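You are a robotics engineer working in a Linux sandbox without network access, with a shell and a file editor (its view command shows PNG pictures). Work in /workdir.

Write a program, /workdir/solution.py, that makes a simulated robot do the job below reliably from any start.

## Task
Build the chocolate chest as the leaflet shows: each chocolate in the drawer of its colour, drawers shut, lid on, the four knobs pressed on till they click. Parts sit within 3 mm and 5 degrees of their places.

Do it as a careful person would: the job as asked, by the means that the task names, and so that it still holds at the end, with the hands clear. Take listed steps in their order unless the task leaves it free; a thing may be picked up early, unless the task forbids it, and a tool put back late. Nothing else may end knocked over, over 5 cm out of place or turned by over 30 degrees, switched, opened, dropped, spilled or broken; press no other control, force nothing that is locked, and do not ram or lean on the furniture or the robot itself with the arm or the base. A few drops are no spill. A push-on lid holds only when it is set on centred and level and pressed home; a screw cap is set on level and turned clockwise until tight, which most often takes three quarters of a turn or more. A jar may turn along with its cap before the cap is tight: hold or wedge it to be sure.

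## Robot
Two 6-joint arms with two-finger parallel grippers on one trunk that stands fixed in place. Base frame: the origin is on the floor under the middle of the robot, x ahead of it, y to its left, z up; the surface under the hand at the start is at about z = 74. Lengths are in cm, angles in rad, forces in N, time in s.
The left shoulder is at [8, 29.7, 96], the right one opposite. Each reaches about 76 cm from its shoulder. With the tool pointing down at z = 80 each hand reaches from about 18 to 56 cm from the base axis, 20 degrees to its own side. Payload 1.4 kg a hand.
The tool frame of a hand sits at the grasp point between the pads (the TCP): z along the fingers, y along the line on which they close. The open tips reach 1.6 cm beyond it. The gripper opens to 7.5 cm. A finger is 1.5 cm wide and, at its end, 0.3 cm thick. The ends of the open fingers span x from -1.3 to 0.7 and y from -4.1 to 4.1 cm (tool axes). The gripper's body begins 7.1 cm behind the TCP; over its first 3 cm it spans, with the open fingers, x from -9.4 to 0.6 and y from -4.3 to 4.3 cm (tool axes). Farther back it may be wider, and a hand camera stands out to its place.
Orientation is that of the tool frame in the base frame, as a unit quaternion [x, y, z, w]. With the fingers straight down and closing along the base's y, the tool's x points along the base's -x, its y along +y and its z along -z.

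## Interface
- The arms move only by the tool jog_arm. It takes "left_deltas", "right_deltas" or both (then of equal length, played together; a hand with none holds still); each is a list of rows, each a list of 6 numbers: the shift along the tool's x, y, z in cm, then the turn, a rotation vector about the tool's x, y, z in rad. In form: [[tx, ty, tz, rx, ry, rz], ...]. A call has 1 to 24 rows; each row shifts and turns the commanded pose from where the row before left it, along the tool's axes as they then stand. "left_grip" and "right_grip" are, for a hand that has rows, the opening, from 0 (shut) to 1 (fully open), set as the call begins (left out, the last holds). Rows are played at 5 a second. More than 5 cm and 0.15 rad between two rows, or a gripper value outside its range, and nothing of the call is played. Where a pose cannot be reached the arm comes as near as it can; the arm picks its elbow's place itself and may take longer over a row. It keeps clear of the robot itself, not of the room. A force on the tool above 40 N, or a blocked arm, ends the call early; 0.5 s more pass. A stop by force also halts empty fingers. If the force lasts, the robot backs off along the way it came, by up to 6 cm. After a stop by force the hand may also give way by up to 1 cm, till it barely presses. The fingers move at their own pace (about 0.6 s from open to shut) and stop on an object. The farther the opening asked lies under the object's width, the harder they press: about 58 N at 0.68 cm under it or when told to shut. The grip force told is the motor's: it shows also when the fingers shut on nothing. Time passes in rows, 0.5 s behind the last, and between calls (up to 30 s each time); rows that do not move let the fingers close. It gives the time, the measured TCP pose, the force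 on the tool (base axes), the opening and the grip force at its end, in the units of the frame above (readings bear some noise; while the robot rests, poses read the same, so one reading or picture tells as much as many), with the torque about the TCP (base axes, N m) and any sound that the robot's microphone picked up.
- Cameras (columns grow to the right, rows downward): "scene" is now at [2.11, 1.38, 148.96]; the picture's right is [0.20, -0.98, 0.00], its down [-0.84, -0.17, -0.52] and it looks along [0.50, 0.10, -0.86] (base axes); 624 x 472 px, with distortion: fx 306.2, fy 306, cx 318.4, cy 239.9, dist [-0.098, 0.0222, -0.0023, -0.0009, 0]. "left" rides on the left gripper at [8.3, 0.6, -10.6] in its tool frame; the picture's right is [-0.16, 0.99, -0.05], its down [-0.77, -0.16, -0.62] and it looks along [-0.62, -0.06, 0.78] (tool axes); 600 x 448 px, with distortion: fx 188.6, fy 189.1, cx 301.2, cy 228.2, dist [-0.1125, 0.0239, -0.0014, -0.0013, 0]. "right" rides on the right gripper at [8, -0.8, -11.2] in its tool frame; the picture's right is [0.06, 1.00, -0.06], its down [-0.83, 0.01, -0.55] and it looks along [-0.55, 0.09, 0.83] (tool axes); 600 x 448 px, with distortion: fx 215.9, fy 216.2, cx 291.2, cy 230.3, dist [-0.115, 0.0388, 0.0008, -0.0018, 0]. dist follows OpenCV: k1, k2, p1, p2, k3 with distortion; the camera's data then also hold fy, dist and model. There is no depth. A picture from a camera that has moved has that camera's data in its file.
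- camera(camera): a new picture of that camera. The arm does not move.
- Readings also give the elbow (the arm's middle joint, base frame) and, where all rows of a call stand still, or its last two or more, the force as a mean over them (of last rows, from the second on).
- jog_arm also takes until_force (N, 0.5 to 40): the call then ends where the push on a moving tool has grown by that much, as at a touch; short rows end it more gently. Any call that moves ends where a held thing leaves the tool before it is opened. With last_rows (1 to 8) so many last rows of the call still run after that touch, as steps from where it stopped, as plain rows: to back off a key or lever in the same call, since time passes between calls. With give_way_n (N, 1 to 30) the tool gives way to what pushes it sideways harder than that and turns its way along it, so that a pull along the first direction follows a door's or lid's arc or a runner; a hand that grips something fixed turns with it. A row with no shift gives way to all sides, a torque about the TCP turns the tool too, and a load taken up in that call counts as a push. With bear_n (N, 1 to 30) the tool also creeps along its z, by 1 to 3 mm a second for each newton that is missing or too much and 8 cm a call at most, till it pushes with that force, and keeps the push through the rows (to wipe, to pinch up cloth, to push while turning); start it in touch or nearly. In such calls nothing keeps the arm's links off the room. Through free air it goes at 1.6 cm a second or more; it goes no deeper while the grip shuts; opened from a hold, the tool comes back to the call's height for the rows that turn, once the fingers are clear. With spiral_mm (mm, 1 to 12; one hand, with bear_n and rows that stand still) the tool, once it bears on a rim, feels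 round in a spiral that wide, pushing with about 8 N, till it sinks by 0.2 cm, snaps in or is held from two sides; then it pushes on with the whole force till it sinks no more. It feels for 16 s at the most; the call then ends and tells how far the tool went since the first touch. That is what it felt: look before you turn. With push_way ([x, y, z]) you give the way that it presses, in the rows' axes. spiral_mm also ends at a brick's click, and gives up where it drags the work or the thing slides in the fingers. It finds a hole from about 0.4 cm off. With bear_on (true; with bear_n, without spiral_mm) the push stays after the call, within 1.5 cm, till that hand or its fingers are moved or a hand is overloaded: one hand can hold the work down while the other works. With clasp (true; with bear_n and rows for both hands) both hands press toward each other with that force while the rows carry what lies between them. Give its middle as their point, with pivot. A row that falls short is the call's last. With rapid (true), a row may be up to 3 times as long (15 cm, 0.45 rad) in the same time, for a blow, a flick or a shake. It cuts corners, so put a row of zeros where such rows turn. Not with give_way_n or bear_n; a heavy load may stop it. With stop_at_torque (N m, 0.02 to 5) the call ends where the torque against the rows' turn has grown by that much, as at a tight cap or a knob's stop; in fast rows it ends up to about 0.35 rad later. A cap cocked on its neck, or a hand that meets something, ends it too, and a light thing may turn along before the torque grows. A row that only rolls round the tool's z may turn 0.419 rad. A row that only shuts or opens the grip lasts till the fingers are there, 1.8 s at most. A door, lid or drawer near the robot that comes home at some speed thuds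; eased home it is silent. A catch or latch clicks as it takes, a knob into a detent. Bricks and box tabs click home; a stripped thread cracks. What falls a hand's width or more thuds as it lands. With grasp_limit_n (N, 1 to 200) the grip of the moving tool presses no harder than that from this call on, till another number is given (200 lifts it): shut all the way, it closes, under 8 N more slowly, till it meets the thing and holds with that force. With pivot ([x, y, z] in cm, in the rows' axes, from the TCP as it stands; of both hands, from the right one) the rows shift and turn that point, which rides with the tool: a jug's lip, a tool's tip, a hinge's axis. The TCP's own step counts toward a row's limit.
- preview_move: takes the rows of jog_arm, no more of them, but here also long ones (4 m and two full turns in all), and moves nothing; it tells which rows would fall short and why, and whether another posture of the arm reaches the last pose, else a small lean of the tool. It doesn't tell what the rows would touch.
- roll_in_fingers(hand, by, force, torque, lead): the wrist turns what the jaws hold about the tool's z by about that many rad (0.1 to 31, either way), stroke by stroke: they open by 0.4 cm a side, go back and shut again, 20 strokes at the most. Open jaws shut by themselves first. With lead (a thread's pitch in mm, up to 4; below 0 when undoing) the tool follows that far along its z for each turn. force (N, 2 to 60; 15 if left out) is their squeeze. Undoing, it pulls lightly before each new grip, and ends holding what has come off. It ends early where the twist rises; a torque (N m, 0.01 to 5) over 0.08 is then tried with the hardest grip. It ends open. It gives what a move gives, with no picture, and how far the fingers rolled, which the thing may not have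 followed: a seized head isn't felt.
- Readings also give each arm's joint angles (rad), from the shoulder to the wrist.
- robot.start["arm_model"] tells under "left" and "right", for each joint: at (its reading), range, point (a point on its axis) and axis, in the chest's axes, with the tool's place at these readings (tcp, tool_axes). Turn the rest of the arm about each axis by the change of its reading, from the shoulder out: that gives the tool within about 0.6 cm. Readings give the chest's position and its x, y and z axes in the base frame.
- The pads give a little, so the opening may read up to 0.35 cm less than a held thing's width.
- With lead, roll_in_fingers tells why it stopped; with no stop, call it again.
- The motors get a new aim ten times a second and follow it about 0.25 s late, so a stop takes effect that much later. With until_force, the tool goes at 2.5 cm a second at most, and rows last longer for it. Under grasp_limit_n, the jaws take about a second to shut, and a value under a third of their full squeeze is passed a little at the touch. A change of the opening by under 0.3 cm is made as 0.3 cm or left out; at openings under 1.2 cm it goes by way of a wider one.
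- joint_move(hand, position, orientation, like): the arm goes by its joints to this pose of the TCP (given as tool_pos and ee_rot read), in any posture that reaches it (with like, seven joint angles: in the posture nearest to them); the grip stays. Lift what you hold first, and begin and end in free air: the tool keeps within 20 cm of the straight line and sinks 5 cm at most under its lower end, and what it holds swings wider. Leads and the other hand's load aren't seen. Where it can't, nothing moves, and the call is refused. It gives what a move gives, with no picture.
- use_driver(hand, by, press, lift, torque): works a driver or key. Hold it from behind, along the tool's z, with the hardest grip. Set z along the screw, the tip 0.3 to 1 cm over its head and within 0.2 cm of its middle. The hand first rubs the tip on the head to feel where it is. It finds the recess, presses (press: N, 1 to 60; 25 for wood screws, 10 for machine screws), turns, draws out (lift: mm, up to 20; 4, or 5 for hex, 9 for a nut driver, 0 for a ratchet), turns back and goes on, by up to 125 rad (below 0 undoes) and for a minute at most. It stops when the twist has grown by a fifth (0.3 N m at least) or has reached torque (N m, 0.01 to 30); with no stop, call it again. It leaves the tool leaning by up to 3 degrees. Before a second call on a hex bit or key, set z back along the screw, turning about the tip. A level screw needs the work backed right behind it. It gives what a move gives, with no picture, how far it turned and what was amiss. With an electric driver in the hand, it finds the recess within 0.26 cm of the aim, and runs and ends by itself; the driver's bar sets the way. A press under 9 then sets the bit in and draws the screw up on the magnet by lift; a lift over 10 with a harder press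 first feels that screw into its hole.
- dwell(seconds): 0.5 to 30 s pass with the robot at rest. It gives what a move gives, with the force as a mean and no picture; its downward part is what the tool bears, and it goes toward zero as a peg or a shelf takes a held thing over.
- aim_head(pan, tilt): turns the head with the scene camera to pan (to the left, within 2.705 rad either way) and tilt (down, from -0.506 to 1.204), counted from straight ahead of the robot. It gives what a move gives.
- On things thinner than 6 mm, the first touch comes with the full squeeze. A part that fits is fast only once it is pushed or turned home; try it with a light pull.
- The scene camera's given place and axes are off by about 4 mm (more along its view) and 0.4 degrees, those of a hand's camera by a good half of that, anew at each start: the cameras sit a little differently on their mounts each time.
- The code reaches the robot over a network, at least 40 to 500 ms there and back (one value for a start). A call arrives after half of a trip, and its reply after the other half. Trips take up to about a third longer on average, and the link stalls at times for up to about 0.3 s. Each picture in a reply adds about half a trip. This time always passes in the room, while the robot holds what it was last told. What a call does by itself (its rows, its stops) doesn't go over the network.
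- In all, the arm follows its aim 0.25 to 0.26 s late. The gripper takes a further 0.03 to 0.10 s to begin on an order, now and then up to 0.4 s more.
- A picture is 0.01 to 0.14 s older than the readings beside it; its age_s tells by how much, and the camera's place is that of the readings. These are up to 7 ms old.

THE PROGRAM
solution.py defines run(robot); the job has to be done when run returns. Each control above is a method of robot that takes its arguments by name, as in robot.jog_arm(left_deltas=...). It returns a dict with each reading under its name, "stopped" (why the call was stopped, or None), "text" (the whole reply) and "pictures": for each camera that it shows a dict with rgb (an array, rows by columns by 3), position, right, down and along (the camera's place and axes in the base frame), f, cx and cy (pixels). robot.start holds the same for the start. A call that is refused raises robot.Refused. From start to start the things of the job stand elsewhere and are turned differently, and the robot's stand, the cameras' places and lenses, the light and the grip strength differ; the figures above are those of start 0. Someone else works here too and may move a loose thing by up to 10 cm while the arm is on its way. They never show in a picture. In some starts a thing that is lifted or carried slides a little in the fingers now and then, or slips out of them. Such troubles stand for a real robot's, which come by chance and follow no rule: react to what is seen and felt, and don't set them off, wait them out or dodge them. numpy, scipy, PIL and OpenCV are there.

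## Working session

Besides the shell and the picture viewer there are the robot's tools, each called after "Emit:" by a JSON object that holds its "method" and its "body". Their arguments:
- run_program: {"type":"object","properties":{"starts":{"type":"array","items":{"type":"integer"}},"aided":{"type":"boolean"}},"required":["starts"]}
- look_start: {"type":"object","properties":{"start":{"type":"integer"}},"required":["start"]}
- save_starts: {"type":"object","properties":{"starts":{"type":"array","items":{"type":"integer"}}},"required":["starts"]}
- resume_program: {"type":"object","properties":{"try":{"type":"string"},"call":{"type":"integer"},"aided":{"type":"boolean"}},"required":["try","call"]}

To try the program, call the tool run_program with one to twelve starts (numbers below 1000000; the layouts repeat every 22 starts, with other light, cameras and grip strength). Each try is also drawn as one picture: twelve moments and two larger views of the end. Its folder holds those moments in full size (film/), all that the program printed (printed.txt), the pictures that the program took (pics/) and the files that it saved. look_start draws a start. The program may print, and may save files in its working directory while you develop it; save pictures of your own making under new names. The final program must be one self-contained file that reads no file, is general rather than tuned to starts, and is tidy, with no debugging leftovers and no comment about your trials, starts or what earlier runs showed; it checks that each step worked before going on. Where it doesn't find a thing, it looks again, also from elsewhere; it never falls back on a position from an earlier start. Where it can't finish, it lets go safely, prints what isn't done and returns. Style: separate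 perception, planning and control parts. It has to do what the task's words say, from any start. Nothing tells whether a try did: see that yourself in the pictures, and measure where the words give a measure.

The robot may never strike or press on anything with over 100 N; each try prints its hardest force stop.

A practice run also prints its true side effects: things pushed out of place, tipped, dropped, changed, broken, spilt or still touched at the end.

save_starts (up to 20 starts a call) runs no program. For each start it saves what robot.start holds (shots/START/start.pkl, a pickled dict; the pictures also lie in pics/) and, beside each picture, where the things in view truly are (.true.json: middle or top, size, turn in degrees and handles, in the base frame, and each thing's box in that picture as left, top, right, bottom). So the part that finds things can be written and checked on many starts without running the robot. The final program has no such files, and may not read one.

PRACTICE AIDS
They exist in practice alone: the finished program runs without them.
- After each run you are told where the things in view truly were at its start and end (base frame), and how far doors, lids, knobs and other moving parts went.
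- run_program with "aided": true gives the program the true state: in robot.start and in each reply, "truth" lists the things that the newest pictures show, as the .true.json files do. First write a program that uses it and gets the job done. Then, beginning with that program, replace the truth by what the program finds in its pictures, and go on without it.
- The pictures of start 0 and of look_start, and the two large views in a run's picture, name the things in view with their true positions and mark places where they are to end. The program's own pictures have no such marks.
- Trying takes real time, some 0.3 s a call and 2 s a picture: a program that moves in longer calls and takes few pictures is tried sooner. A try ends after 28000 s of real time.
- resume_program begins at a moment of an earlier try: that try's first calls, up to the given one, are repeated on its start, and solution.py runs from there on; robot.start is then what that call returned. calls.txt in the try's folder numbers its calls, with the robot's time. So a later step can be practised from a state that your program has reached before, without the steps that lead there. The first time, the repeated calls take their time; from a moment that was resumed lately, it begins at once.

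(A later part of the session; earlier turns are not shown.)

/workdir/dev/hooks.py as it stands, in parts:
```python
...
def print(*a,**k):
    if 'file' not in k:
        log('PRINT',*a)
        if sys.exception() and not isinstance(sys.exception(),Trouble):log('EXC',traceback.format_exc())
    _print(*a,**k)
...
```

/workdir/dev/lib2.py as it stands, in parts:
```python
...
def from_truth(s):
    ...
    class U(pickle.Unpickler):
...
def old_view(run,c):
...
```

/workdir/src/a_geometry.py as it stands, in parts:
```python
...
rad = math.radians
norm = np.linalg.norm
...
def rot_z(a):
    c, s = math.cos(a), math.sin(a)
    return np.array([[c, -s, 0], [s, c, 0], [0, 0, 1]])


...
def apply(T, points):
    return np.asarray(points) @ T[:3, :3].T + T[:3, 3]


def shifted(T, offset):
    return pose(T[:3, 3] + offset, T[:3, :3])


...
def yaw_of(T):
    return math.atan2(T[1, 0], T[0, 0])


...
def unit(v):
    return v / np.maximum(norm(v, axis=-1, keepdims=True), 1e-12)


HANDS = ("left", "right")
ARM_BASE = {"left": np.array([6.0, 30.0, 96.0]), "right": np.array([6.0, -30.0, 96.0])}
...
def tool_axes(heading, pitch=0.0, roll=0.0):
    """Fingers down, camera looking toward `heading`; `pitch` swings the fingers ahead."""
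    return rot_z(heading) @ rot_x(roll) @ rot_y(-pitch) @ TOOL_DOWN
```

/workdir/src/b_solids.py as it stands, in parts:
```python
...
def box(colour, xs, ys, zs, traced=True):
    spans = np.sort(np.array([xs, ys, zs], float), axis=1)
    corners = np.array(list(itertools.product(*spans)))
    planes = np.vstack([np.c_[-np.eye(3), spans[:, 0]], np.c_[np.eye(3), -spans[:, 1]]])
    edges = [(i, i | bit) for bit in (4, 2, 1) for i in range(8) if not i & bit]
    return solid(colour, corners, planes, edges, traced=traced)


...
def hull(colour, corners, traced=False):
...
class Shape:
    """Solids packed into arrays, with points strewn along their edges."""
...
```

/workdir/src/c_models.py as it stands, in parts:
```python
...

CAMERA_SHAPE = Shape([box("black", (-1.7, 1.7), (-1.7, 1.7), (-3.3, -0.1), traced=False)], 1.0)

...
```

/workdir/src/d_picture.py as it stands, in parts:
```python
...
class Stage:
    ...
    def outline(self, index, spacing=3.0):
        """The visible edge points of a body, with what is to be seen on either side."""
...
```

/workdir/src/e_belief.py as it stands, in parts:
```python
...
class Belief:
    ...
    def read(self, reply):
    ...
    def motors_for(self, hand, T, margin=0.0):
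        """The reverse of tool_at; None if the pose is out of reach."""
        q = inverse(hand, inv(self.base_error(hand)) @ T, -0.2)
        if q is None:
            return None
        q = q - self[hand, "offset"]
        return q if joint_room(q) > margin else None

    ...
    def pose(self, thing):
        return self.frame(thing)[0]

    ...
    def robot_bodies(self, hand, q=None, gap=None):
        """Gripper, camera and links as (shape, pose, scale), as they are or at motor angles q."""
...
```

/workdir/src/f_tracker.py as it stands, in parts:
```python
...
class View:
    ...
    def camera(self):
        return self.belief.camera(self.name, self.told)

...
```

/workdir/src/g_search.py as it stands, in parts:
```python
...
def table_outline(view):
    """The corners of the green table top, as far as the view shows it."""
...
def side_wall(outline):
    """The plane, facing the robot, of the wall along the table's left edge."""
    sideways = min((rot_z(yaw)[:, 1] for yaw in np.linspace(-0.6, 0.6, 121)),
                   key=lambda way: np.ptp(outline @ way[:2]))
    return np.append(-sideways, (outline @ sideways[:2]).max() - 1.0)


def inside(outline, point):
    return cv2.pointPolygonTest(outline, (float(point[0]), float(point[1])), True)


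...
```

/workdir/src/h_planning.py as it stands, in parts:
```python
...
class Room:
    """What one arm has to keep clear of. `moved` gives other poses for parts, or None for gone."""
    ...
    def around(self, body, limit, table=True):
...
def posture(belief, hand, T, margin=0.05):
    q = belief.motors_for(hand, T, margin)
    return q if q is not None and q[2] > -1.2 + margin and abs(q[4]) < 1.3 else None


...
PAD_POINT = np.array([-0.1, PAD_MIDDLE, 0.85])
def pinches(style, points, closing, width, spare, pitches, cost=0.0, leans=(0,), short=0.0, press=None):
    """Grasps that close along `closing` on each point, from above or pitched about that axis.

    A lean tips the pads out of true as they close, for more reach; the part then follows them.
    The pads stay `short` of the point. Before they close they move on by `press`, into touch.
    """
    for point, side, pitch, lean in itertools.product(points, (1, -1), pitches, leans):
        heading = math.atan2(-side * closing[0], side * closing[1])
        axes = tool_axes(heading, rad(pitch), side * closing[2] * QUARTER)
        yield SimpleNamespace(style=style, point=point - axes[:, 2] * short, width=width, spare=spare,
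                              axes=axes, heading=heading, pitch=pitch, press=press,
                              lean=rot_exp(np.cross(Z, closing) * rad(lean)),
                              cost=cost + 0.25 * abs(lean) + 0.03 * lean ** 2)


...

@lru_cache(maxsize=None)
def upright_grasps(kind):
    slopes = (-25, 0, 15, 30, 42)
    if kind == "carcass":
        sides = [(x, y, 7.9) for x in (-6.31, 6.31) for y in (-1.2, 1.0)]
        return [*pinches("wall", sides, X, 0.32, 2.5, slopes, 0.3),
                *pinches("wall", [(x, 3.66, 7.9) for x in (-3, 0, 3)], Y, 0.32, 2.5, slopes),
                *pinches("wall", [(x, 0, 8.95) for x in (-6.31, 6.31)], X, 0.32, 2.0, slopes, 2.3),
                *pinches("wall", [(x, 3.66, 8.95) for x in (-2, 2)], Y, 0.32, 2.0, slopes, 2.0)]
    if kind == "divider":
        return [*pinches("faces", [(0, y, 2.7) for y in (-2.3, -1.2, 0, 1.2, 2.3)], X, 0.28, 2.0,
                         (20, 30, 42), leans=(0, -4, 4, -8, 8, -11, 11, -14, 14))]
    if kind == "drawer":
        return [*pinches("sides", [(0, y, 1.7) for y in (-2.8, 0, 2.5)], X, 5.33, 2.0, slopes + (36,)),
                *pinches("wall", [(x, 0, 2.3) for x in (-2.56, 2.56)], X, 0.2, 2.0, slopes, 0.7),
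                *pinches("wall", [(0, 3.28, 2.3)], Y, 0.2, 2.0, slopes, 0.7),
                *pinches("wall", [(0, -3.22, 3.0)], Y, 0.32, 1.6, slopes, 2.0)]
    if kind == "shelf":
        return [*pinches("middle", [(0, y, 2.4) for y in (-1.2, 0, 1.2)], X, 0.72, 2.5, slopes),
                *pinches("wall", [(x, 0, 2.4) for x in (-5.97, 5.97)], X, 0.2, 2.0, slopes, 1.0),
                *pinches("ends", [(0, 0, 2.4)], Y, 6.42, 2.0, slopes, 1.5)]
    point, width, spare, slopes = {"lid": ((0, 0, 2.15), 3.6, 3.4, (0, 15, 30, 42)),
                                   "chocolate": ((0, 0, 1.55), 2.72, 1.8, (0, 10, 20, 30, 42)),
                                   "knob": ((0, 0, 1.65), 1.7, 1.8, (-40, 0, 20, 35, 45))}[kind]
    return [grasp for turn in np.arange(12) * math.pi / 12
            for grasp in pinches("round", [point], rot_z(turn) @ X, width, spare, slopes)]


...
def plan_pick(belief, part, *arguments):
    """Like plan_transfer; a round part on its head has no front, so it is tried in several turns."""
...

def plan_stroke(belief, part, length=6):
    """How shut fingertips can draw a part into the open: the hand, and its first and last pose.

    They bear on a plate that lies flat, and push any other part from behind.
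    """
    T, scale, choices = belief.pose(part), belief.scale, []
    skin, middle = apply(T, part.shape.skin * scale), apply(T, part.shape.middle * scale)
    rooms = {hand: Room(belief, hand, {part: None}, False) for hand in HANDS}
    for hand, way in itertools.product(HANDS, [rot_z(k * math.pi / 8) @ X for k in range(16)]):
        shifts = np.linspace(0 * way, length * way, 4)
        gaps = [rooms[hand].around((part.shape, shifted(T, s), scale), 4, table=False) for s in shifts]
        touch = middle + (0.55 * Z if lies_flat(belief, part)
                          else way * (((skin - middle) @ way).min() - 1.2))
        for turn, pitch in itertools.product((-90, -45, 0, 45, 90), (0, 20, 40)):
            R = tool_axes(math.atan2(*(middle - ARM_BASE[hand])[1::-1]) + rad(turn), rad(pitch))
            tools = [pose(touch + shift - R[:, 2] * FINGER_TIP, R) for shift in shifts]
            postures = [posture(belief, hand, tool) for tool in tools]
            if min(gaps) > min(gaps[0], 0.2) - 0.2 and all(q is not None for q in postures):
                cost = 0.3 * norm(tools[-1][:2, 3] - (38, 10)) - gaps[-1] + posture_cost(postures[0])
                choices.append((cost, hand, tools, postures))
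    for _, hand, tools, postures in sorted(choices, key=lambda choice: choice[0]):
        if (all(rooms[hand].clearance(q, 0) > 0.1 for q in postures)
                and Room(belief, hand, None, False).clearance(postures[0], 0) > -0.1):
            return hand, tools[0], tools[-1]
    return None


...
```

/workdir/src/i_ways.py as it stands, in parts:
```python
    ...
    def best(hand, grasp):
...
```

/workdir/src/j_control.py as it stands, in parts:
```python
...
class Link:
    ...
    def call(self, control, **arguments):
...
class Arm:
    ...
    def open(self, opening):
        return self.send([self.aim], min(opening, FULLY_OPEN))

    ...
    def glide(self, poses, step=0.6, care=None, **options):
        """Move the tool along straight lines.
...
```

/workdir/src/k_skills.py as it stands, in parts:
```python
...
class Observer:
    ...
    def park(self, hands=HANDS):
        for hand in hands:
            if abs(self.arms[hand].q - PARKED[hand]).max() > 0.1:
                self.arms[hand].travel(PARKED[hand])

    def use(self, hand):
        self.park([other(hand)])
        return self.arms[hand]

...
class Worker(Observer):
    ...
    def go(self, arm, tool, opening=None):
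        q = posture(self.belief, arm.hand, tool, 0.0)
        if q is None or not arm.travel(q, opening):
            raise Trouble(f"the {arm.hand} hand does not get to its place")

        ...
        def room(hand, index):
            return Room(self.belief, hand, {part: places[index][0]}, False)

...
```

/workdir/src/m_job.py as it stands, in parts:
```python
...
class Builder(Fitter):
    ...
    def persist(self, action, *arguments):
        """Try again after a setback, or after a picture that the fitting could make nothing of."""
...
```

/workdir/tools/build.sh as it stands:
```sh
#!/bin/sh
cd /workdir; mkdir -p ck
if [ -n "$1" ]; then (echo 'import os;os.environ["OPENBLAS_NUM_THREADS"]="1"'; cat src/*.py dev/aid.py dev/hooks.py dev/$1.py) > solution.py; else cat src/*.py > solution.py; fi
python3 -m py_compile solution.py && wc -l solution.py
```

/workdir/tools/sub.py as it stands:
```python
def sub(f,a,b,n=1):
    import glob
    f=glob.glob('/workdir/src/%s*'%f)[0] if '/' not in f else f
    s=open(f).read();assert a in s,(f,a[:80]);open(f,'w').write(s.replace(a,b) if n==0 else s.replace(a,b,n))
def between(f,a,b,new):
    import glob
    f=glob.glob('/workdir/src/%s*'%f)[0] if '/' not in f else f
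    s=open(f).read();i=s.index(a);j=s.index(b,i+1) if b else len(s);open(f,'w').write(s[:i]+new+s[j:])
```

```bash
cd /workdir; cat > /tmp/far.py <<'E'
exec(open('/workdir/dev/lib2.py').read())
for s in (7,51,73,95,10,54,76,98):
    B,P=from_truth(s)
    p=max((p for p in P.values() if p.kind=='chocolate'),key=lambda p:min(norm((B.pose(p)[:3,3]-ARM_BASE[h])[:2]) for h in HANDS))
    T=B.pose(p)
    for h in HANDS:
        d=(T[:3,3]-ARM_BASE[h])[:2]
        if norm(d)>72:continue
        az=math.atan2(d[1],d[0]);o=[]
        for pitch in (48,50,52,54,56):
            R=tool_axes(az,rad(pitch));U=pose(T[:3,3]+Z*1.55*B.scale-R@PAD_POINT-R[:,2]*0.2,R)
            q=B.motors_for(h,U,0.0)
            cam=U@B.mounts[h];z=apply(cam,CAMERA_SHAPE.skin)[:,2].min()-B.table
            o.append('%d:%s z%.1f'%(pitch,'--' if q is None else '%.2f'%q[2],z))
        print(s,h,round(norm(d),1),B.mounts[h][:3,3].round(1),o)
E
python3 /tmp/far.py; cat src/e_belief.py; cat dev/x3.py dev/x12.py
```

```text
7 right 70.3 [  7.9  -0.3 -10.8] ['48:-- z1.7', '50:-- z1.2', '52:-1.08 z0.7', '54:-0.93 z0.2', '56:-0.83 z-0.4']
51 right 70.3 [  8.2  -1.2 -10.6] ['48:-- z1.2', '50:-- z0.7', '52:-1.08 z0.1', '54:-0.93 z-0.5', '56:-0.83 z-1.1']
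73 right 70.3 [  8.4  -1.  -11.2] ['48:-- z1.7', '50:-- z1.2', '52:-1.08 z0.7', '54:-0.93 z0.1', '56:-0.83 z-0.4']
95 right 70.3 [  7.7  -1.3 -10.9] ['48:-- z1.9', '50:-- z1.4', '52:-1.08 z0.9', '54:-0.93 z0.4', '56:-0.83 z-0.2']
10 left 71.3 [  8.3   0.7 -10.8] ['48:-- z1.5', '50:-- z1.0', '52:-- z0.5', '54:-- z-0.0', '56:-1.03 z-0.5']
10 right 70.4 [  7.7  -1.4 -10.9] ['48:-- z2.1', '50:-- z1.6', '52:-1.12 z1.0', '54:-0.95 z0.4', '56:-0.85 z-0.2']
54 left 71.3 [  7.8   1.  -10.9] ['48:-- z2.0', '50:-- z1.5', '52:-- z0.9', '54:-- z0.2', '56:-1.03 z-0.4']
54 right 70.4 [  8.1  -1.4 -11.1] ['48:-- z1.7', '50:-- z1.1', '52:-1.12 z0.4', '54:-0.95 z-0.2', '56:-0.85 z-0.8']
76 left 71.3 [  8.3   1.  -10.7] ['48:-- z1.5', '50:-- z1.0', '52:-- z0.5', '54:-- z-0.1', '56:-1.03 z-0.7']
76 right 70.4 [  7.9  -0.3 -10.9] ['48:-- z1.7', '50:-- z1.2', '52:-1.12 z0.6', '54:-0.95 z-0.0', '56:-0.85 z-0.7']
98 left 71.3 [  8.6   0.9 -11.1] ['48:-- z1.6', '50:-- z1.1', '52:-- z0.4', '54:-- z-0.2', '56:-1.03 z-0.8']
98 right 70.4 [  8.   -0.5 -10.7] ['48:-- z1.5', '50:-- z1.0', '52:-1.11 z0.5', '54:-0.95 z-0.0', '56:-0.85 z-0.6']


# =============================================================================
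# Perception 2: one Kalman filter over the parts' poses and the robot's own errors
# =============================================================================

ON_TABLE = np.array([1, 1, 0, 0, 0, 0.2])
ANY_WAY = np.array([1, 1, 1, 0.2, 0.2, 0.2])
ON_RUNNERS = np.array([0.3, 1, 0.1, 0.03, 0.02, 0.08])
ON_PADS = np.array([1, 0.05, 1, 0.01, 0.25, 0.01])
HEAD_DOUBT = np.array([0.35, 0.35, 0.5, 0.006, 0.006, 0.006])
JOINT_PLAY = 0.0034
JOINT_DRIFT = np.array([1.5, 1.2, 1.2, 2.0, 2.0, 2.5]) / 1000


class Part:
    """A thing on the table (parent None), in a hand (parent is its name) or on another part.

    `tumbled`: it may lie on any face. `fast`: it has clicked on. `haunt`: a seat (parent, pose)
    in which to look for it first if it is lost. `glimpses`: how it seemed to lie in the last views.
    """

    def __init__(self, kind, flavour=None):
        self.kind, self.flavour = kind, flavour
        self.name = f"{flavour} {kind}" if flavour else kind
        self.shape = shape_of(kind, flavour)
        self.colour = COLOUR[flavour or MAIN_COLOUR.get(kind, "gold")]
        self.is_round = kind in ("chocolate", "knob")
        self.parent, self.local = None, np.eye(4)
        self.located, self.facing = False, 0.0
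        self.tumbled, self.fast, self.haunt, self.glimpses = False, False, None, []

    def root(self):
        return self.parent.root() if isinstance(self.parent, Part) else self


def nudged(T, d):
    """T shifted and turned about its own origin, along the axes that it is given in."""
    return pose(T[:3, 3] + d[:3], rot_exp(d[3:]) @ T[:3, :3])


class Belief:
    def __init__(self, start):
        self.mean, self.cov, self.slots = np.zeros(0), np.zeros((0, 0)), {}
        self.parts, self.walls, self.arms, self.mounts = [], [], {}, {}
        self.declare("scale", [0.05], [0.98])
        self.declare("table", [0.8], [TABLE_HEIGHT])
        self.declare("scene", HEAD_DOUBT)
        for hand in HANDS:
            self.declare((hand, "offset"), [0.015] * 3 + [0.05] * 3)
            self.declare((hand, "play"), [0.001] * 6, [-JOINT_PLAY] + [-0.0007] * 5)
            self.declare((hand, "sag"), [0.0015] * 3 + [0.003] * 3)
            self.declare((hand, "drift"), JOINT_DRIFT)
            self.declare((hand, "base"), [1.2] * 3 + [0.006, 0.012, 0], [0, 0, 0, 0, -0.01, 0])
            self.declare((hand, "mount"), [0.18] * 3 + [0.004] * 3)
        self.read(start)
        for hand in HANDS:
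            told = forward(hand, self.arms[hand].q)
            self.mounts[hand] = inv(told) @ camera_pose(start["pictures"][hand])
            T, J = self.frame(hand)
            self.update((adjoint(pose(-T[:3, 3])) @ J)[:3], np.eye(3) / 0.7 ** 2,
                        (told[:3, 3] - T[:3, 3]) / 0.7 ** 2)

    def declare(self, name, sigma, mean=None):
        size, extra = len(self.mean), len(sigma)
        self.slots[name] = slice(size, size + extra)
        self.mean = np.append(self.mean, np.zeros(extra) if mean is None else mean)
        self.cov = np.pad(self.cov, (0, extra))
        self.loosen(name, sigma)

    def __getitem__(self, name):
        return self.mean[self.slots[name]]

    @property
    def scale(self):
        return self["scale"][0]

    @property
    def table(self):
        return self["table"][0]

    def scaled(self, T):
        return pose(T[:3, 3] * self.scale, T[:3, :3])

    def loosen(self, name, sigma, keep=1.0):
        slot = self.slots[name]
        self.cov[slot] *= keep
        self.cov[:, slot] *= keep
        self.cov[slot, slot] += np.diag(np.square(sigma))

    def update(self, J, information, pull):
        """Take in a measurement of J @ change, given as information matrix and vector."""
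        cross = self.cov @ J.T
        gain = cross @ np.linalg.inv(np.eye(len(J)) + information @ J @ cross)
        self.mean += gain @ pull
        self.cov -= gain @ information @ cross.T
        self.cov = (self.cov + self.cov.T) / 2
        for part in self.parts:
            part.local = nudged(part.local, self[part])
            self[part][:] = 0

    # The robot

    def read(self, reply):
        for hand in HANDS:
            q = read_joints(hand, reply)
            last = self.arms.get(hand, SimpleNamespace(q=q, play=np.zeros(6)))
            self.arms[hand] = SimpleNamespace(
                q=q, gap=reply[hand + "_finger_gap"],
                play=np.clip(last.play + (q - last.q) / JOINT_PLAY, -1, 1))
            travel = abs(q - last.q).max()
            keep = math.exp(-travel / 0.2 - 0.08 * (travel > 0.002))
            self[hand, "drift"][:] *= keep
            self.loosen((hand, "drift"), JOINT_DRIFT * math.sqrt(1 - keep ** 2), keep)

    @staticmethod
    def joint_terms(hand, q, play):
        load = gravity_torques(hand, q)
        sag = np.concatenate([load[:3] - [0, 7, 6], np.tanh(load[3:] / 0.1)])
        return {"offset": 1, "drift": 1, "play": play, "sag": sag}

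    def joint_error(self, hand, q, play=0):
        return sum(self[hand, name] * k for name, k in self.joint_terms(hand, q, play).items())

    def base_error(self, hand):
        return nudged(pose(ARM_BASE[hand]), self[hand, "base"]) @ pose(-ARM_BASE[hand])

    def tool_at(self, hand, q):
        """Where the tool truly is when the motors stand at q, leaving out the small errors."""
        return self.base_error(hand) @ forward(hand, q + self[hand, "offset"])

    def motors_for(self, hand, T, margin=0.0):
        """The reverse of tool_at; None if the pose is out of reach."""
        q = inverse(hand, inv(self.base_error(hand)) @ T, -0.2)
        if q is None:
            return None
        q = q - self[hand, "offset"]
        return q if joint_room(q) > margin else None

    def columns(self, name, block):
        J = np.zeros((len(block), len(self.mean)))
        J[:, self.slots[name]] = block
        return J

    def frame(self, thing):
        """The pose of the table, a hand or a part, and how it moves with the state."""
        if thing is None:
            return pose(Z * self.table), self.columns("table", np.eye(6)[:, 2:3])
        if isinstance(thing, Part):
            carrier, J = self.frame(thing.parent)
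            T = carrier @ thing.local
            return T, J + self.columns(thing, adjoint(pose(T[:3, 3], carrier[:3, :3])))
        arm = self.arms[thing]
        terms = self.joint_terms(thing, arm.q, arm.play)
        T, points, axes = chain(thing, arm.q + sum(self[thing, n] * k for n, k in terms.items()))
        screws = np.vstack([np.cross(points, axes).T, axes.T])
        J = sum(self.columns((thing, name), screws * k) for name, k in terms.items())
        return (self.base_error(thing) @ T,
                J + self.columns((thing, "base"), adjoint(pose(ARM_BASE[thing]))))

    def pose(self, thing):
        return self.frame(thing)[0]

    def camera(self, name, told=None):
        if name == "scene":
            T = told @ twist(self["scene"])
            return T, self.columns("scene", adjoint(T))
        tool, J = self.frame(name)
        T = tool @ self.mounts[name] @ twist(self[name, "mount"])
        return T, J + self.columns((name, "mount"), adjoint(T))

    def robot_bodies(self, hand, q=None, gap=None):
        """Gripper, camera and links as (shape, pose, scale), as they are or at motor angles q."""
        arm = self.arms[hand]
        tool = self.pose(hand) if q is None else self.tool_at(hand, q)
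        links = link_poses(hand, (arm.q if q is None else q) + self[hand, "offset"])
        return [(gripper_shape(round(max(arm.gap if gap is None else gap, 0) * 50) / 50), tool, 1),
                (CAMERA_SHAPE, tool @ self.mounts[hand], 1)] + [
                    (shape, self.base_error(hand) @ T, 1) for shape, T in links]

    # The parts

    def add_part(self, kind, flavour=None):
        part = Part(kind, flavour)
        self.parts.append(part)
        self.declare(part, np.zeros(6))
        return part

    def located(self):
        return [part for part in self.parts if part.located and part.root().located]

    def family(self, part, without=()):
        """The part and all that it carries."""
        return [part] + [kin for child in self.parts
                         if child.parent is part and child.located and child not in without
                         for kin in self.family(child, without)]

    def pieces(self, part, without=()):
        """The shapes of a part's family, and their poses on that part at scale 1."""
        poses = {kin: inv(self.pose(part)) @ self.pose(kin) for kin in self.family(part, without)}
        return [(kin.shape, pose(T[:3, 3] / self.scale, T[:3, :3])) for kin, T in poses.items()]

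    def put(self, part, parent, local, sigma):
        part.parent, part.local, part.located = parent, local, True
        self.loosen(part, sigma, keep=0)

    def lose(self, part):
        """From now on the part's pose only tells where it was last."""
        self.attach(part, None)
        part.located, part.tumbled, part.fast, part.glimpses = False, True, False, []

    def attach(self, part, parent):
        """Let the part ride on another parent from now on, without moving it."""
        (T, J), (carrier, carrier_J) = self.frame(part), self.frame(parent)
        change = np.eye(len(self.mean))
        change[self.slots[part]] = adjoint(inv(pose(T[:3, 3], carrier[:3, :3]))) @ (J - carrier_J)
        self.cov = change @ self.cov @ change.T
        part.parent, part.local = parent, inv(carrier) @ T
def experiment(job,name):
    if name is None:
        job.persist(job.prepare);log(job.belief.scale,job.belief.table);checkpoint(job,'-1')
    try:
        for n,step in list(enumerate(job.steps))[int(name)+1 if name else 0:]:
            job.persist(job.fit,step);checkpoint(job,str(n))
        job.persist(job.check_front);[true_seat(job,s) for s in job.steps];print('DONE')
    except Trouble as t:print(t)
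    job.clear_hands()
TRIES=5
KINDS=('divider',)
_gtc=Fitter.go_to_chest;DROPPED=set()
def go_to_chest(s,arm,tool,opening=None):
    p=arm.holding()
    if p and p.kind in KINDS and p not in DROPPED:
        DROPPED.add(p);rng=np.random.default_rng(int(SPY.clock*100));sweep=Arm.sweep
        def sw(a,postures,opening=None,step=3.2):
            aims=[]
            for q in postures:aims+=a.steps(aims[-1] if aims else a.aim,q,step)
            n=max(1,int(rng.uniform(.1,.95)*len(aims)));a.send(aims[:n]);a.send((aims[n:]+aims[-1:])[:1],max(a.gap,0)+1.3)
            log('DROP',p.name,where(s.belief,p));s.belief.lose(p);raise Trouble('dropped '+p.name)
        Arm.sweep=sw
        try:s.go(arm,tool,opening)
        finally:Arm.sweep=sweep
    return _gtc(s,arm,tool,opening)
Fitter.go_to_chest=go_to_chest
def experiment(job,name):
    if name is None:
        job.persist(job.prepare);log(job.belief.scale,job.belief.table);checkpoint(job,'-1')
    try:
        for n,step in [(0,job.steps[0])]:
            try:job.persist(job.fit,step)
            except Trouble:
                if not step.part.is_round:raise
                print('SKIP',step.part.name);job.clear_hands();step.part.tumbled=False
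            checkpoint(job,str(n))
        print('DONE')
    except Trouble as t:print(t)
    job.clear_hands()
TRIES=6
_print=(lambda f:lambda *a,**k:f(*a,**k) if 'file' in k or str(a[0]).startswith(('cpu','Trace')) else None)(_print)
```

```bash
cd /workdir; cat > dev/x13.py <<'E'
def experiment(job,name):
    job.persist(job.prepare);B=job.belief
    for hand in HANDS[::-1]:
        arm=job.use(hand);room=Room(B,hand);best=None
        for az,r in itertools.product(np.radians(range(-40,41,5)),(52,56,60,64)):
            R=tool_axes(az,rad(62));U=pose(ARM_BASE[hand]*(1,1,0)+rot_z(az)[:,0]*r,R)
            U[2,3]=B.table-apply(U@B.mounts[hand],CAMERA_SHAPE.skin)[:,2].min()
            q=posture(B,hand,shifted(U,-Z*1.5))
            if q is None or inside(job.table,(U@B.mounts[hand])[:3,3])<6:continue
            c=min(room.around(b,3,table=False) for b in B.robot_bodies(hand,q,1)[:2])
            if best is None or c>best[0]:best=(c,U)
        U=best[1];print(hand,round(best[0],1),U[:3,3].round(1));job.go(arm,shifted(U,Z*2),1)
        for z in np.arange(1.0,-1.9,-0.35):
            arm.glide([shifted(U,Z*z)],step=.3)
            r=job.link.call('dwell',seconds=.5)
            C=B.camera(hand)[0]
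            print('%.2f low %.2f lens %.2f'%(z,apply(C,CAMERA_SHAPE.skin)[:,2].min()-B.table,C[2,3]-B.table),((arm.aim-arm.q)*1000).round()[1:4],r[hand+'_ft_force'],[l for l in r['text'].splitlines() if 'lean' in l or 'heard' in l])
        arm.glide([shifted(U,Z*4)])
    job.park()
E
tools/build.sh x13; cat dev/hooks.py | head -120
```

```text
3228 solution.py

import pickle,os,time,sys,traceback
class Spy:
    def __init__(s,robot):s.r=robot;s.start=robot.start;s.Refused=robot.Refused;s.n=0;s.clock=robot.start.get('clock',0);s.truth=None
    def __getattr__(s,k):
        if k.startswith('__'):raise AttributeError(k)
        def f(**kw):
            s.n+=1
            try:r=getattr(s.r,k)(**kw)
            except s.Refused as e:s.n-=1;log('REFUSED',k,e);raise
            s.clock=r.get('clock',s.clock);s.truth=r.get('truth',s.truth) if k=='camera' else s.truth
            if k!='camera':s.last=r
            if k=='camera':s.sum=int(np.asarray(r['pictures'][kw['camera']]['rgb']).sum(dtype='i8'))
            if r.get('stopped'):log('STOP',r['stopped'][:150])
            extra=[l for l in r['text'].split('\n') if l and not l.startswith(('clock','left','right','chest','head'))]
            if extra and k!='camera' and not r.get('stopped') and not (len(extra)==1 and 'stops so far' in extra[0]):log('TEXT',' | '.join(extra)[:260])
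            return r
        return f
SPY=None
def log(*a):
    with open('log.txt','a') as f:print('[%d %.0fs]'%(SPY.n,SPY.clock),*[round(float(x),2) if isinstance(x,(float,np.floating)) else x for x in a],file=f)
def mm(T):return (untwist(T)*([10]*3+[57.3]*3)).round(1)
_track=track
def track(view,focus=(),**kw):
    B=view.belief;C0=view.camera()[0];before={p:p.local.copy() for p in focus}
    _track(view,focus,**kw)
    if view.name!='scene':
        log('look',view.name[0],mm(inv(C0)@view.camera()[0]),sum(f.good for f in view.fits.values()),*['| %s %s'%(p.name,'%d %.2f %.2f %.2f %s'%(f.good,f.support,f.fill,f.shown,mm(inv(before[p])@p.local)) if (f:=view.fits.get(p)) else 'unseen') for p in dict.fromkeys(focus)])
    dump(view,focus)
def dump(view,focus):
    B=view.belief;os.makedirs('ov',exist_ok=True)
    placed=view.bodies()
    pickle.dump((view.name,view.lens.gain,view.told,inv(view.camera()[0])@pose(Z*(B.table+MAT)),B.arms[view.name].gap if view.name!='scene' else 0,
        [((k.kind,k.flavour) if isinstance(k,Part) else k,T,s,view.confirms(k),k in view.fits,k in focus) for k,(sh,T,s) in placed.items() if isinstance(k,Part) or k==view.name],SPY.sum,view.camera()[0],SPY.truth),open('ov/%03d.pkl'%SPY.n,'wb'))
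def wrap_method(cls,name,pre=None,post=None):
    f=getattr(cls,name)
    def g(s,*a,**k):
        if pre:pre(s,*a,**k)
        r=f(s,*a,**k)
        if post:post(s,r,*a,**k)
        return r
    g.__name__=name;setattr(cls,name,g)
wrap_method(Worker,'approach',lambda s,a,p,g:log('PICK',p.name,a.hand,g.style,g.point,g.pitch,round(57.3*norm(rot_log(g.lean))),'at',where(s.belief,p)))
wrap_method(Worker,'take_hold',lambda s,a,p,g:log('gap',a.gap,'of',g.width*s.belief.scale,SPY.last[a.hand+'_grasp_force']))
wrap_method(Worker,'set_down',lambda s,a,p,T:log('SETDOWN',p.name,T[:2,3].round(),round(math.degrees(yaw_of(T))),T[2,:3].round(1)))
wrap_method(Observer,'survey',None,lambda s,r:log('SURVEY missing',[p.name for p in s.belief.parts if not p.located],'wall',s.belief.walls[0],'off',offs(s.belief)))
wrap_method(Observer,'look_at',lambda s,p,*a,**k:log('LOOKAT',p.round()))
def where(B,p):
    T=B.pose(p);return '%s %d up %s'%((T[:3,3]-Z*B.table).round(1),math.degrees(yaw_of(T)),T[2,:3].round(1))
def offs(B):
    L=parse_truth(SPY.truth or []);out=[]
    for p in B.located():
        m=apply(B.pose(p),p.shape.middle*B.scale);c=[(norm(m-t['centre']),T) for k,T,t in L if k==p.name]
        if c:
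            d,T=min(c,key=lambda x:x[0]);a=0 if p.is_round else abs(math.degrees(wrap(yaw_of(T)-yaw_of(B.pose(p)),math.pi*(1+(p.kind=='carcass')))))
            if d>1.5 or a>12:out.append('%s %.1f %d'%(p.name,d,a))
    return out
_mo=make_out
def make_out(view,part,table,spot=None):
    t=time.process_time();r=_mo(view,part,table,spot);seen={}
    for g in sorted(part.glimpses[0] if part.glimpses else [],key=lambda g:-g.score):seen.setdefault('askew' if g.askew else '%d%d%d'%tuple(g.pose[2,:3].round()),round(float(g.score),2))
    m=apply(view.belief.pose(part),part.shape.middle);tr=sorted([(round(float(norm(m-t['centre'])),1),t['yaw'],t['tilt']) for k,T,t in parse_truth(SPY.truth or []) if k==part.name])[:1]
    log('FIND',part.name,r,*([view.fits[part].merit,where(view.belief,part)] if r else []),*['%s:%s'%x for x in seen.items()],'%.0fs'%(time.process_time()-t),'true',*tr)
    dump(view,[part])
    return r
def true_seat(job,step):
    L=parse_truth(SPY.truth or []);B=job.belief;C=[T for k,T,t in L if k=='carcass']
    if not C:return
    want=B.scaled(step.seat) if step.parent is job.carcass else B.scaled([s.seat for s in job.steps if s.part is step.parent][0])@B.scaled(step.seat)
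    want=apply(want,step.part.shape.middle*B.scale)
    c=[((apply(inv(C[0]),t['centre'])-want)*10,t['tilt']) for k,T,t in L if k==step.part.name]
    if c:e,t=min(c,key=lambda x:norm(x[0]));log('TRUE',step.part.name,e.round(1),t)
def _steer(s,r,arm,p,par,local,pts,step):
    pl=s.place_on(par,local);R=s.belief.pose(par)[:3,:3];k=s.belief.scale
    e=(apply(s.belief.pose(p),pts*k)-apply(pl,pts*k))@R*10
    log('STEER',p.name,step.offset[1:3,3],r,e[0].round(1),e[-1].round(1),'F',np.round(SPY.last[arm.hand+'_ft_force']))
wrap_method(Fitter,'steer',None,_steer)
wrap_method(Fitter,'insert',None,lambda s,r,st:log('INSERTED',st.part.name,mm(inv(s.belief.scaled(st.seat))@st.part.local)))
wrap_method(Fitter,'push_home',None,lambda s,r,st:log('SHUT',st.part.name,mm(inv(s.belief.scaled(st.seat))@st.part.local)))
wrap_method(Builder,'fit',None,lambda s,r,st:true_seat(s,st))
wrap_method(Arm,'relax',lambda s:log('RELAX',s.hand,((s.aim-s.q)*1000).round()))
def _glide(s,r,poses,*a,**k):
    q=s.motors(poses[-1])
    log('  glide',s.hand[0],r,'left',mm(inv(poses[-1])@s.tool),'aim-q',((s.aim-s.q)*1000).round().astype(int),'way',getattr(s,'way',np.zeros(6)).astype(int),'dq',None if q is None else ((q-s.q)*1000).round().astype(int),'q2 %.2f'%s.q[2])
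wrap_method(Arm,'glide',None,_glide)
wrap_method(Arm,'nudge',None,lambda s,r,T,c:_glide(s,'nudge',[T]))
_print=print
def print(*a,**k):
    if 'file' not in k:
        log('PRINT',*a)
        if sys.exception() and not isinstance(sys.exception(),Trouble):log('EXC',traceback.format_exc())
    _print(*a,**k)
def checkpoint(job,name):
    job.arms['left'].send([job.arms['left'].aim]);job.link.robot=None
    class P(pickle.Pickler):
        def persistent_id(s,o):
            return o.__name__ if isinstance(o,type) and globals().get(o.__name__) is o and (o is Step or o.__module__==Part.__module__) else None
    f='/workdir/ck/%.1f_%.2f.pkl'%(SPY.clock,SPY.last['left_tool_pos'][0]);P(open(f,'wb')).dump((job,name,SPY.n))
    job.link.robot=SPY
    log('CHECKPOINT',name)
def refresh(job):
    for p in job.belief.parts:p.shape=shape_of(p.kind,p.flavour);[p.__dict__.setdefault(k,v) for k,v in vars(Part(p.kind,p.flavour)).items()]
    d=[s.part.flavour for s in job.steps if s.part.kind=='drawer'];job.steps=job.leaflet_steps([d[1],d[0],d[3],d[2]])
def restore(robot):
    import glob
    class U(pickle.Unpickler):
        def persistent_load(s,n):return globals()[n]
    key=lambda f:(lambda c,x:abs(c-robot.start['clock'])+5*abs(x-robot.start['left_tool_pos'][0]))(*map(float,os.path.basename(f)[:-4].split('_')))
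    f=min(sorted(glob.glob('/workdir/ck/*.pkl'),key=os.path.getmtime)[::-1],key=key);job,name,SPY.n=U(open(f,'rb')).load();log('RESTORED',f,name,key(f))
    job.link.robot=SPY;refresh(job)
    return job,name
def run(robot):
    global SPY
    SPY=Spy(robot);t0=time.process_time()
    job,name=restore(robot) if robot.start.get('clock',0)>1 else (Builder(SPY),None)
    try:experiment(job,name)
    except Exception:
        log(traceback.format_exc());_print(traceback.format_exc()[-700:])
    _print('cpu %.0f calls %d'%(time.process_time()-t0,SPY.n))
_clasp=clasp
```

Emit:
{"method": "run_program", "body": {"starts": [51], "aided": true}}

```text
start 51: the program ran to its end; ended at 141 s after 93 calls; force stops 0; side effects: none; picture: runs/050_start51/film.png
truly, at the start (base frame, cm): chest carcass middle [52.0, 2.1, 77.9], turned -84.0 degrees; gold divider middle [55.8, 44.7, 75.8], turned 6.0 degrees; white shelf insert middle [39.9, 48.0, 75.3], turned -94.0 degrees; gold bow lid middle [52.5, -20.0, 75.0], turned 136.0 degrees; green paper drawer middle [46.7, 20.3, 75.1], turned -91.0 degrees; green foil chocolate middle [64.5, -17.7, 74.5], turned 70.0 degrees; purple paper drawer middle [50.3, 31.9, 75.1], turned -61.0 degrees; purple foil chocolate middle [67.0, 25.5, 74.5], turned -118.0 degrees; red paper drawer middle [37.2, 26.2, 75.1], turned -71.0 degrees; red foil chocolate middle [55.3, 27.6, 74.5], turned -19.0 degrees; blue paper drawer middle [57.6, 19.6, 75.1], turned -61.0 degrees; blue foil chocolate middle [72.0, -5.8, 74.5], turned -136.0 degrees; gold drawer knob middle [42.7, 0.0, 74.3], turned -146.0 degrees; gold drawer knob middle [63.2, 6.2, 74.3], turned 38.0 degrees; gold drawer knob middle [60.4, 10.6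, 74.3], turned -90.0 degrees; gold drawer knob middle [45.9, 11.7, 74.3], turned -17.0 degrees
truly, at the end (base frame, cm): chest carcass middle [52.0, 2.1, 77.9], turned -84.0 degrees; gold divider middle [55.8, 44.7, 75.8], turned 6.0 degrees; white shelf insert middle [39.9, 48.0, 75.3], turned -94.0 degrees; gold bow lid middle [52.5, -20.0, 75.0], turned 136.0 degrees; green paper drawer middle [46.7, 20.3, 75.1], turned -91.0 degrees; green foil chocolate middle [64.5, -17.7, 74.5], turned 70.0 degrees; purple paper drawer middle [50.3, 31.9, 75.1], turned -61.0 degrees; purple foil chocolate middle [67.0, 25.5, 74.5], turned -118.0 degrees; red paper drawer middle [37.2, 26.2, 75.1], turned -71.0 degrees; red foil chocolate middle [55.3, 27.6, 74.5], turned -19.0 degrees; blue paper drawer middle [57.6, 19.6, 75.1], turned -61.0 degrees; blue foil chocolate middle [72.0, -5.8, 74.5], turned -136.0 degrees; gold drawer knob middle [42.7, 0.0, 74.3], turned -146.0 degrees; gold drawer knob middle [63.2, 6.2, 74.3], turned 38.0 degrees; gold drawer knob middle [60.4, 10.6, 74.3], turned -90.0 degrees; gold drawer knob middle [45.9, 11.7, 74.3], turned -17.0 degrees
right 3 [ 57.2 -39.   78.5]
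1.00 low 0.80 lens 3.42 [ 15.  -1. -13.] [0.0, -0.1, 1.0] []
0.65 low 0.31 lens 2.95 [11.  0. -7.] [-0.3, 0.5, -0.3] []
0.30 low -0.07 lens 2.57 [11.  0. -9.] [0.0, 0.0, 1.0] []
-0.05 low -0.49 lens 2.16 [11. -1. -7.] [0.3, 0.2, 1.4] []
-0.40 low -0.76 lens 1.89 [ 14.   1. -14.] [1.0, 0.0, 0.1] []
-0.75 low -1.07 lens 1.58 [ 17.  -0. -16.] [-0.9, -0.3, 0.9] []
-1.10 low -1.46 lens 1.21 [ 18.  -0. -15.] [0.0, 0.2, -0.2] []
-1.45 low -1.83 lens 0.85 [ 19.  -1. -13.] [1.1, -1.1, 1.4] []
-1.80 low -1.97 lens 0.72 [ 28.   1. -29.] [-2.2, -0.2, 4.7] []
left 2.0 [64.  57.  78.1]
1.00 low 0.84 lens 2.99 [14. -1. -6.] [0.0, -0.2, 1.1] []
0.65 low 0.47 lens 2.64 [15. -1. -6.] [0.2, -0.2, 0.8] []
0.30 low 0.19 lens 2.36 [ 17.   0. -10.] [0.3, 0.8, 0.4] []
-0.05 low -0.33 lens 1.82 [ 14.  -0. -13.] [0.4, -1.0, 0.7] []
-0.40 low -0.63 lens 1.53 [ 16.  -0. -17.] [-0.2, -0.1, 0.7] []
-0.75 low -1.02 lens 1.15 [ 16.   0. -13.] [-0.7, -0.2, -0.1] []
-1.10 low -1.21 lens 0.97 [ 21.  -1. -19.] [-2.1, -0.2, 3.0] []
-1.45 low -1.22 lens 0.95 [ 31.  -0. -33.] [-2.3, -0.4, 4.4] []
-1.80 low -1.25 lens 0.92 [ 39.   0. -45.] [-2.1, -0.7, 4.8] []
cpu 6 calls 93
```

```bash
cd /workdir; cat > /tmp/e.py <<'E'
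exec(open('tools/sub.py').read())
sub('c_','CAMERA_SHAPE = Shape([box("black", (-1.7, 1.7), (-1.7, 1.7), (-3.3, -0.1), traced=False)], 1.0)',
'''CAMERA_CUT = ((-1.1, -0.1), (-1.1, -1.0), (-0.2, -3.3), (1.7, -3.3), (1.7, -0.1))
CAMERA_SHAPE = Shape([hull("black", [(x, y, z) for x in (-1.7, 1.7) for y, z in CAMERA_CUT],
                           traced=False)], 1.0)''')
sub('h_','''    slopes = (-25, 0, 15, 30, 42)
    if kind == "carcass":''','''    slopes = (-25, 0, 15, 30, 42, 53)
    if kind == "carcass":''')
sub('h_','''cost=cost + 0.25 * abs(lean) + 0.03 * lean ** 2)''','''cost=cost + 0.25 * abs(lean) + 0.03 * lean ** 2 + (50 < pitch < 60))''')
between('h_','    point, width, spare, slopes = {"lid"','@lru_cache(maxsize=None)\ndef turning','''    point, width, spare, slopes = {"lid": (2.15 * Z, 3.6, 3.4, (0, 15, 30, 42)),
                                   "chocolate": (1.55 * Z, 2.72, 1.8, (0, 10, 20, 30, 42)),
                                   "knob": (1.65 * Z, 1.7, 1.8, (-40, 0, 20, 35, 45))}[kind]
    return [grasp for closing in [rot_z(k * math.pi / 12) @ X for k in range(12)] for grasp in (
        *pinches("round", [point], closing, width, spare, slopes),
        *pinches("round", [point], closing, width, spare, (52, 54.5), short=0.2))]


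''')
sub('h_','''        for turn, pitch in itertools.product((-90, -45, 0, 45, 90), (0, 20, 40)):
            R = tool_axes(math.atan2(*(middle - ARM_BASE[hand])[1::-1]) + rad(turn), rad(pitch))
''','''        for turn, pitch, roll in np.radians(STROKE_ANGLES):
            azimuth = math.atan2(*(middle - ARM_BASE[hand])[1::-1])
            R = tool_axes(azimuth + turn, pitch) @ rot_z(roll)
''')
sub('h_','def plan_stroke(','''STROKE_ANGLES = [*itertools.product((-90, -45, 0, 45, 90), (0, 20, 40), (0,)),
                 *itertools.product((-20, 0, 20), (60,), (-90, 90))]


def plan_stroke(''')
between('g_','    sideways = min((rot_z(yaw)','    return np.append(-sideways','''    sideways = min((rot_z(yaw) for yaw in np.linspace(-0.45, 0.45, 91)),
                   key=lambda R: np.ptp(outline[:, 0] @ R[:2, :2], axis=0).prod())[:, 1]
''')
E
python3 /tmp/e.py; grep -n "WORK_AREA =" -A1 src/*.py; cat > /tmp/wall.py <<'E'
exec(open('/workdir/dev/lib2.py').read())
import re
for d in sorted(glob.glob('runs/04[0-6]_*')):
    if not os.path.exists(d+'/ov/008.pkl'):continue
    v=old_view(d[5:],8);o=table_outline(v);w=side_wall(o)
    T=[T for k,T,t in v.truth if k=='divider']
    if T:print(d[5:].replace('start',''),'err %.1f'%math.degrees(math.atan2(w[0],-w[1])-yaw_of(T[0])),'d %.1f'%(w@T[0][:,3]),end=' | ')
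E
python3 /tmp/wall.py
```

```text
src/d_picture.py:11:WORK_AREA = np.mgrid[28:60:1.5, -20:42:1.5].reshape(2, -1).T
src/d_picture.py-12-
040_1 err 1.1 d 17.9 | 040_10 err 0.2 d 16.2 | 040_11 err 0.4 d 18.5 | 040_12 err -0.4 d 17.3 | 040_13 err -0.6 d 19.3 | 040_4 err 14.0 d 25.3 | 040_8 err 3.1 d 20.8 | 040_9 err -0.5 d 16.7 | 041_14 err 0.0 d 16.2 | 041_15 err 15.0 d 25.3 | 041_16 err 1.0 d 18.6 | 041_17 err 0.2 d 15.8 | 044_23 err 1.7 d 18.0 | 044_24 err 0.2 d 17.1 | 044_26 err 14.0 d 26.5 | 045_23 err 1.7 d 18.0 | 045_26 err 14.0 d 26.3 | 045_27 err 4.4 d 21.2 | 045_28 err 0.7 d 19.6 | 045_29 err -0.3 d 16.9 | 045_30 err 3.1 d 19.5 | 046_44 err 0.3 d 17.3 | 046_45 err 1.1 d 17.6 | 046_46 err 0.2 d 17.5 | 046_47 err 0.0 d 16.6 | 046_48 err 6.6 d 22.0 | 046_49 err 5.0 d 20.6 | 046_50 err 1.8 d 19.2 | 046_51 err -0.3 d 16.9 | 046_52 err 3.1 d 19.1 | 046_53 err -1.1 d 16.1 | 046_54 err 0.2 d 17.4 | 
```

```bash
cd /workdir; cat > /tmp/e.py <<'E'
exec(open('tools/sub.py').read())
between('g_','    sideways = min((rot_z(yaw)','    return np.append(-sideways','''    edges = (outline - np.roll(outline, 1, axis=0))[:, 0]
    sideways = max((rot_z(yaw)[:, 1] for yaw in np.linspace(-0.45, 0.45, 91)),
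                   key=lambda way: norm(edges, axis=1) @ np.exp(-(unit(edges) @ way[:2] / 0.04) ** 2))
''')
E
python3 /tmp/e.py; python3 /tmp/wall.py; cat > /tmp/pl.py <<'E'
exec(open('/workdir/dev/lib2.py').read())
S=[int(a) for a in sys.argv[1:]] or sorted(int(s) for s in os.listdir('/workdir/shots') if s.isdigit())
for s in S:
    B,P=from_truth(s);o=[]
    for k,p in P.items():
        d=min(norm((B.pose(p)[:3,3]-ARM_BASE[h])[:2]) for h in HANDS)
        if d<60 or p.kind in('stand','divider'):continue
        leg=plan_pick(B,p,HANDS,lambda h,g:0,[])
        if leg is None or leg[1].pitch>45:o.append('%s %.1f %s'%(k,d,leg and leg[1].pitch or ('stroke' if plan_stroke(B,p) else None)))
    if o:print(s,o)
E
echo; time python3 /tmp/pl.py
```

```text
040_1 err 0.0 d 17.2 | 040_10 err 0.2 d 16.2 | 040_11 err -0.2 d 18.1 | 040_12 err -0.4 d 17.3 | 040_13 err -0.6 d 19.3 | 040_4 err 0.2 d 17.3 | 040_8 err -0.3 d 19.0 | 040_9 err -1.1 d 16.6 | 041_14 err 0.0 d 16.2 | 041_15 err 0.1 d 16.9 | 041_16 err 0.4 d 18.5 | 041_17 err 0.2 d 15.8 | 044_23 err 0.6 d 17.5 | 044_24 err 0.2 d 17.1 | 044_26 err 0.2 d 18.4 | 045_23 err 0.6 d 17.5 | 045_26 err 0.2 d 18.4 | 045_27 err -0.2 d 18.8 | 045_28 err -0.4 d 19.1 | 045_29 err -0.3 d 16.9 | 045_30 err -0.3 d 17.8 | 046_44 err -0.3 d 17.1 | 046_45 err 0.6 d 17.3 | 046_46 err 0.2 d 17.5 | 046_47 err 0.0 d 16.6 | 046_48 err -0.9 d 18.0 | 046_49 err -0.2 d 17.5 | 046_50 err 0.1 d 18.3 | 046_51 err -0.3 d 16.9 | 046_52 err -0.3 d 17.3 | 046_53 err -0.5 d 16.2 | 046_54 err 0.2 d 17.4 | 
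1 ['blue chocolate 66.3 54.5']
7 ['blue chocolate 70.3 54.5']
10 ['green chocolate 70.4 54.5']
19 ['purple drawer 64.4 53', 'purple chocolate 65.5 54.5']
23 ['blue chocolate 66.3 54.5']
45 ['blue chocolate 66.3 54.5']
51 ['blue chocolate 70.3 52']
54 ['green chocolate 70.4 54.5']
73 ['blue chocolate 70.3 54.5']
76 ['green chocolate 70.4 52']
95 ['blue chocolate 70.3 54.5']
98 ['green chocolate 70.4 52']
305 ['purple drawer 64.4 53', 'purple chocolate 65.5 54.5']
real	0m3.140s
user	0m3.012s
sys	0m0.096s
```

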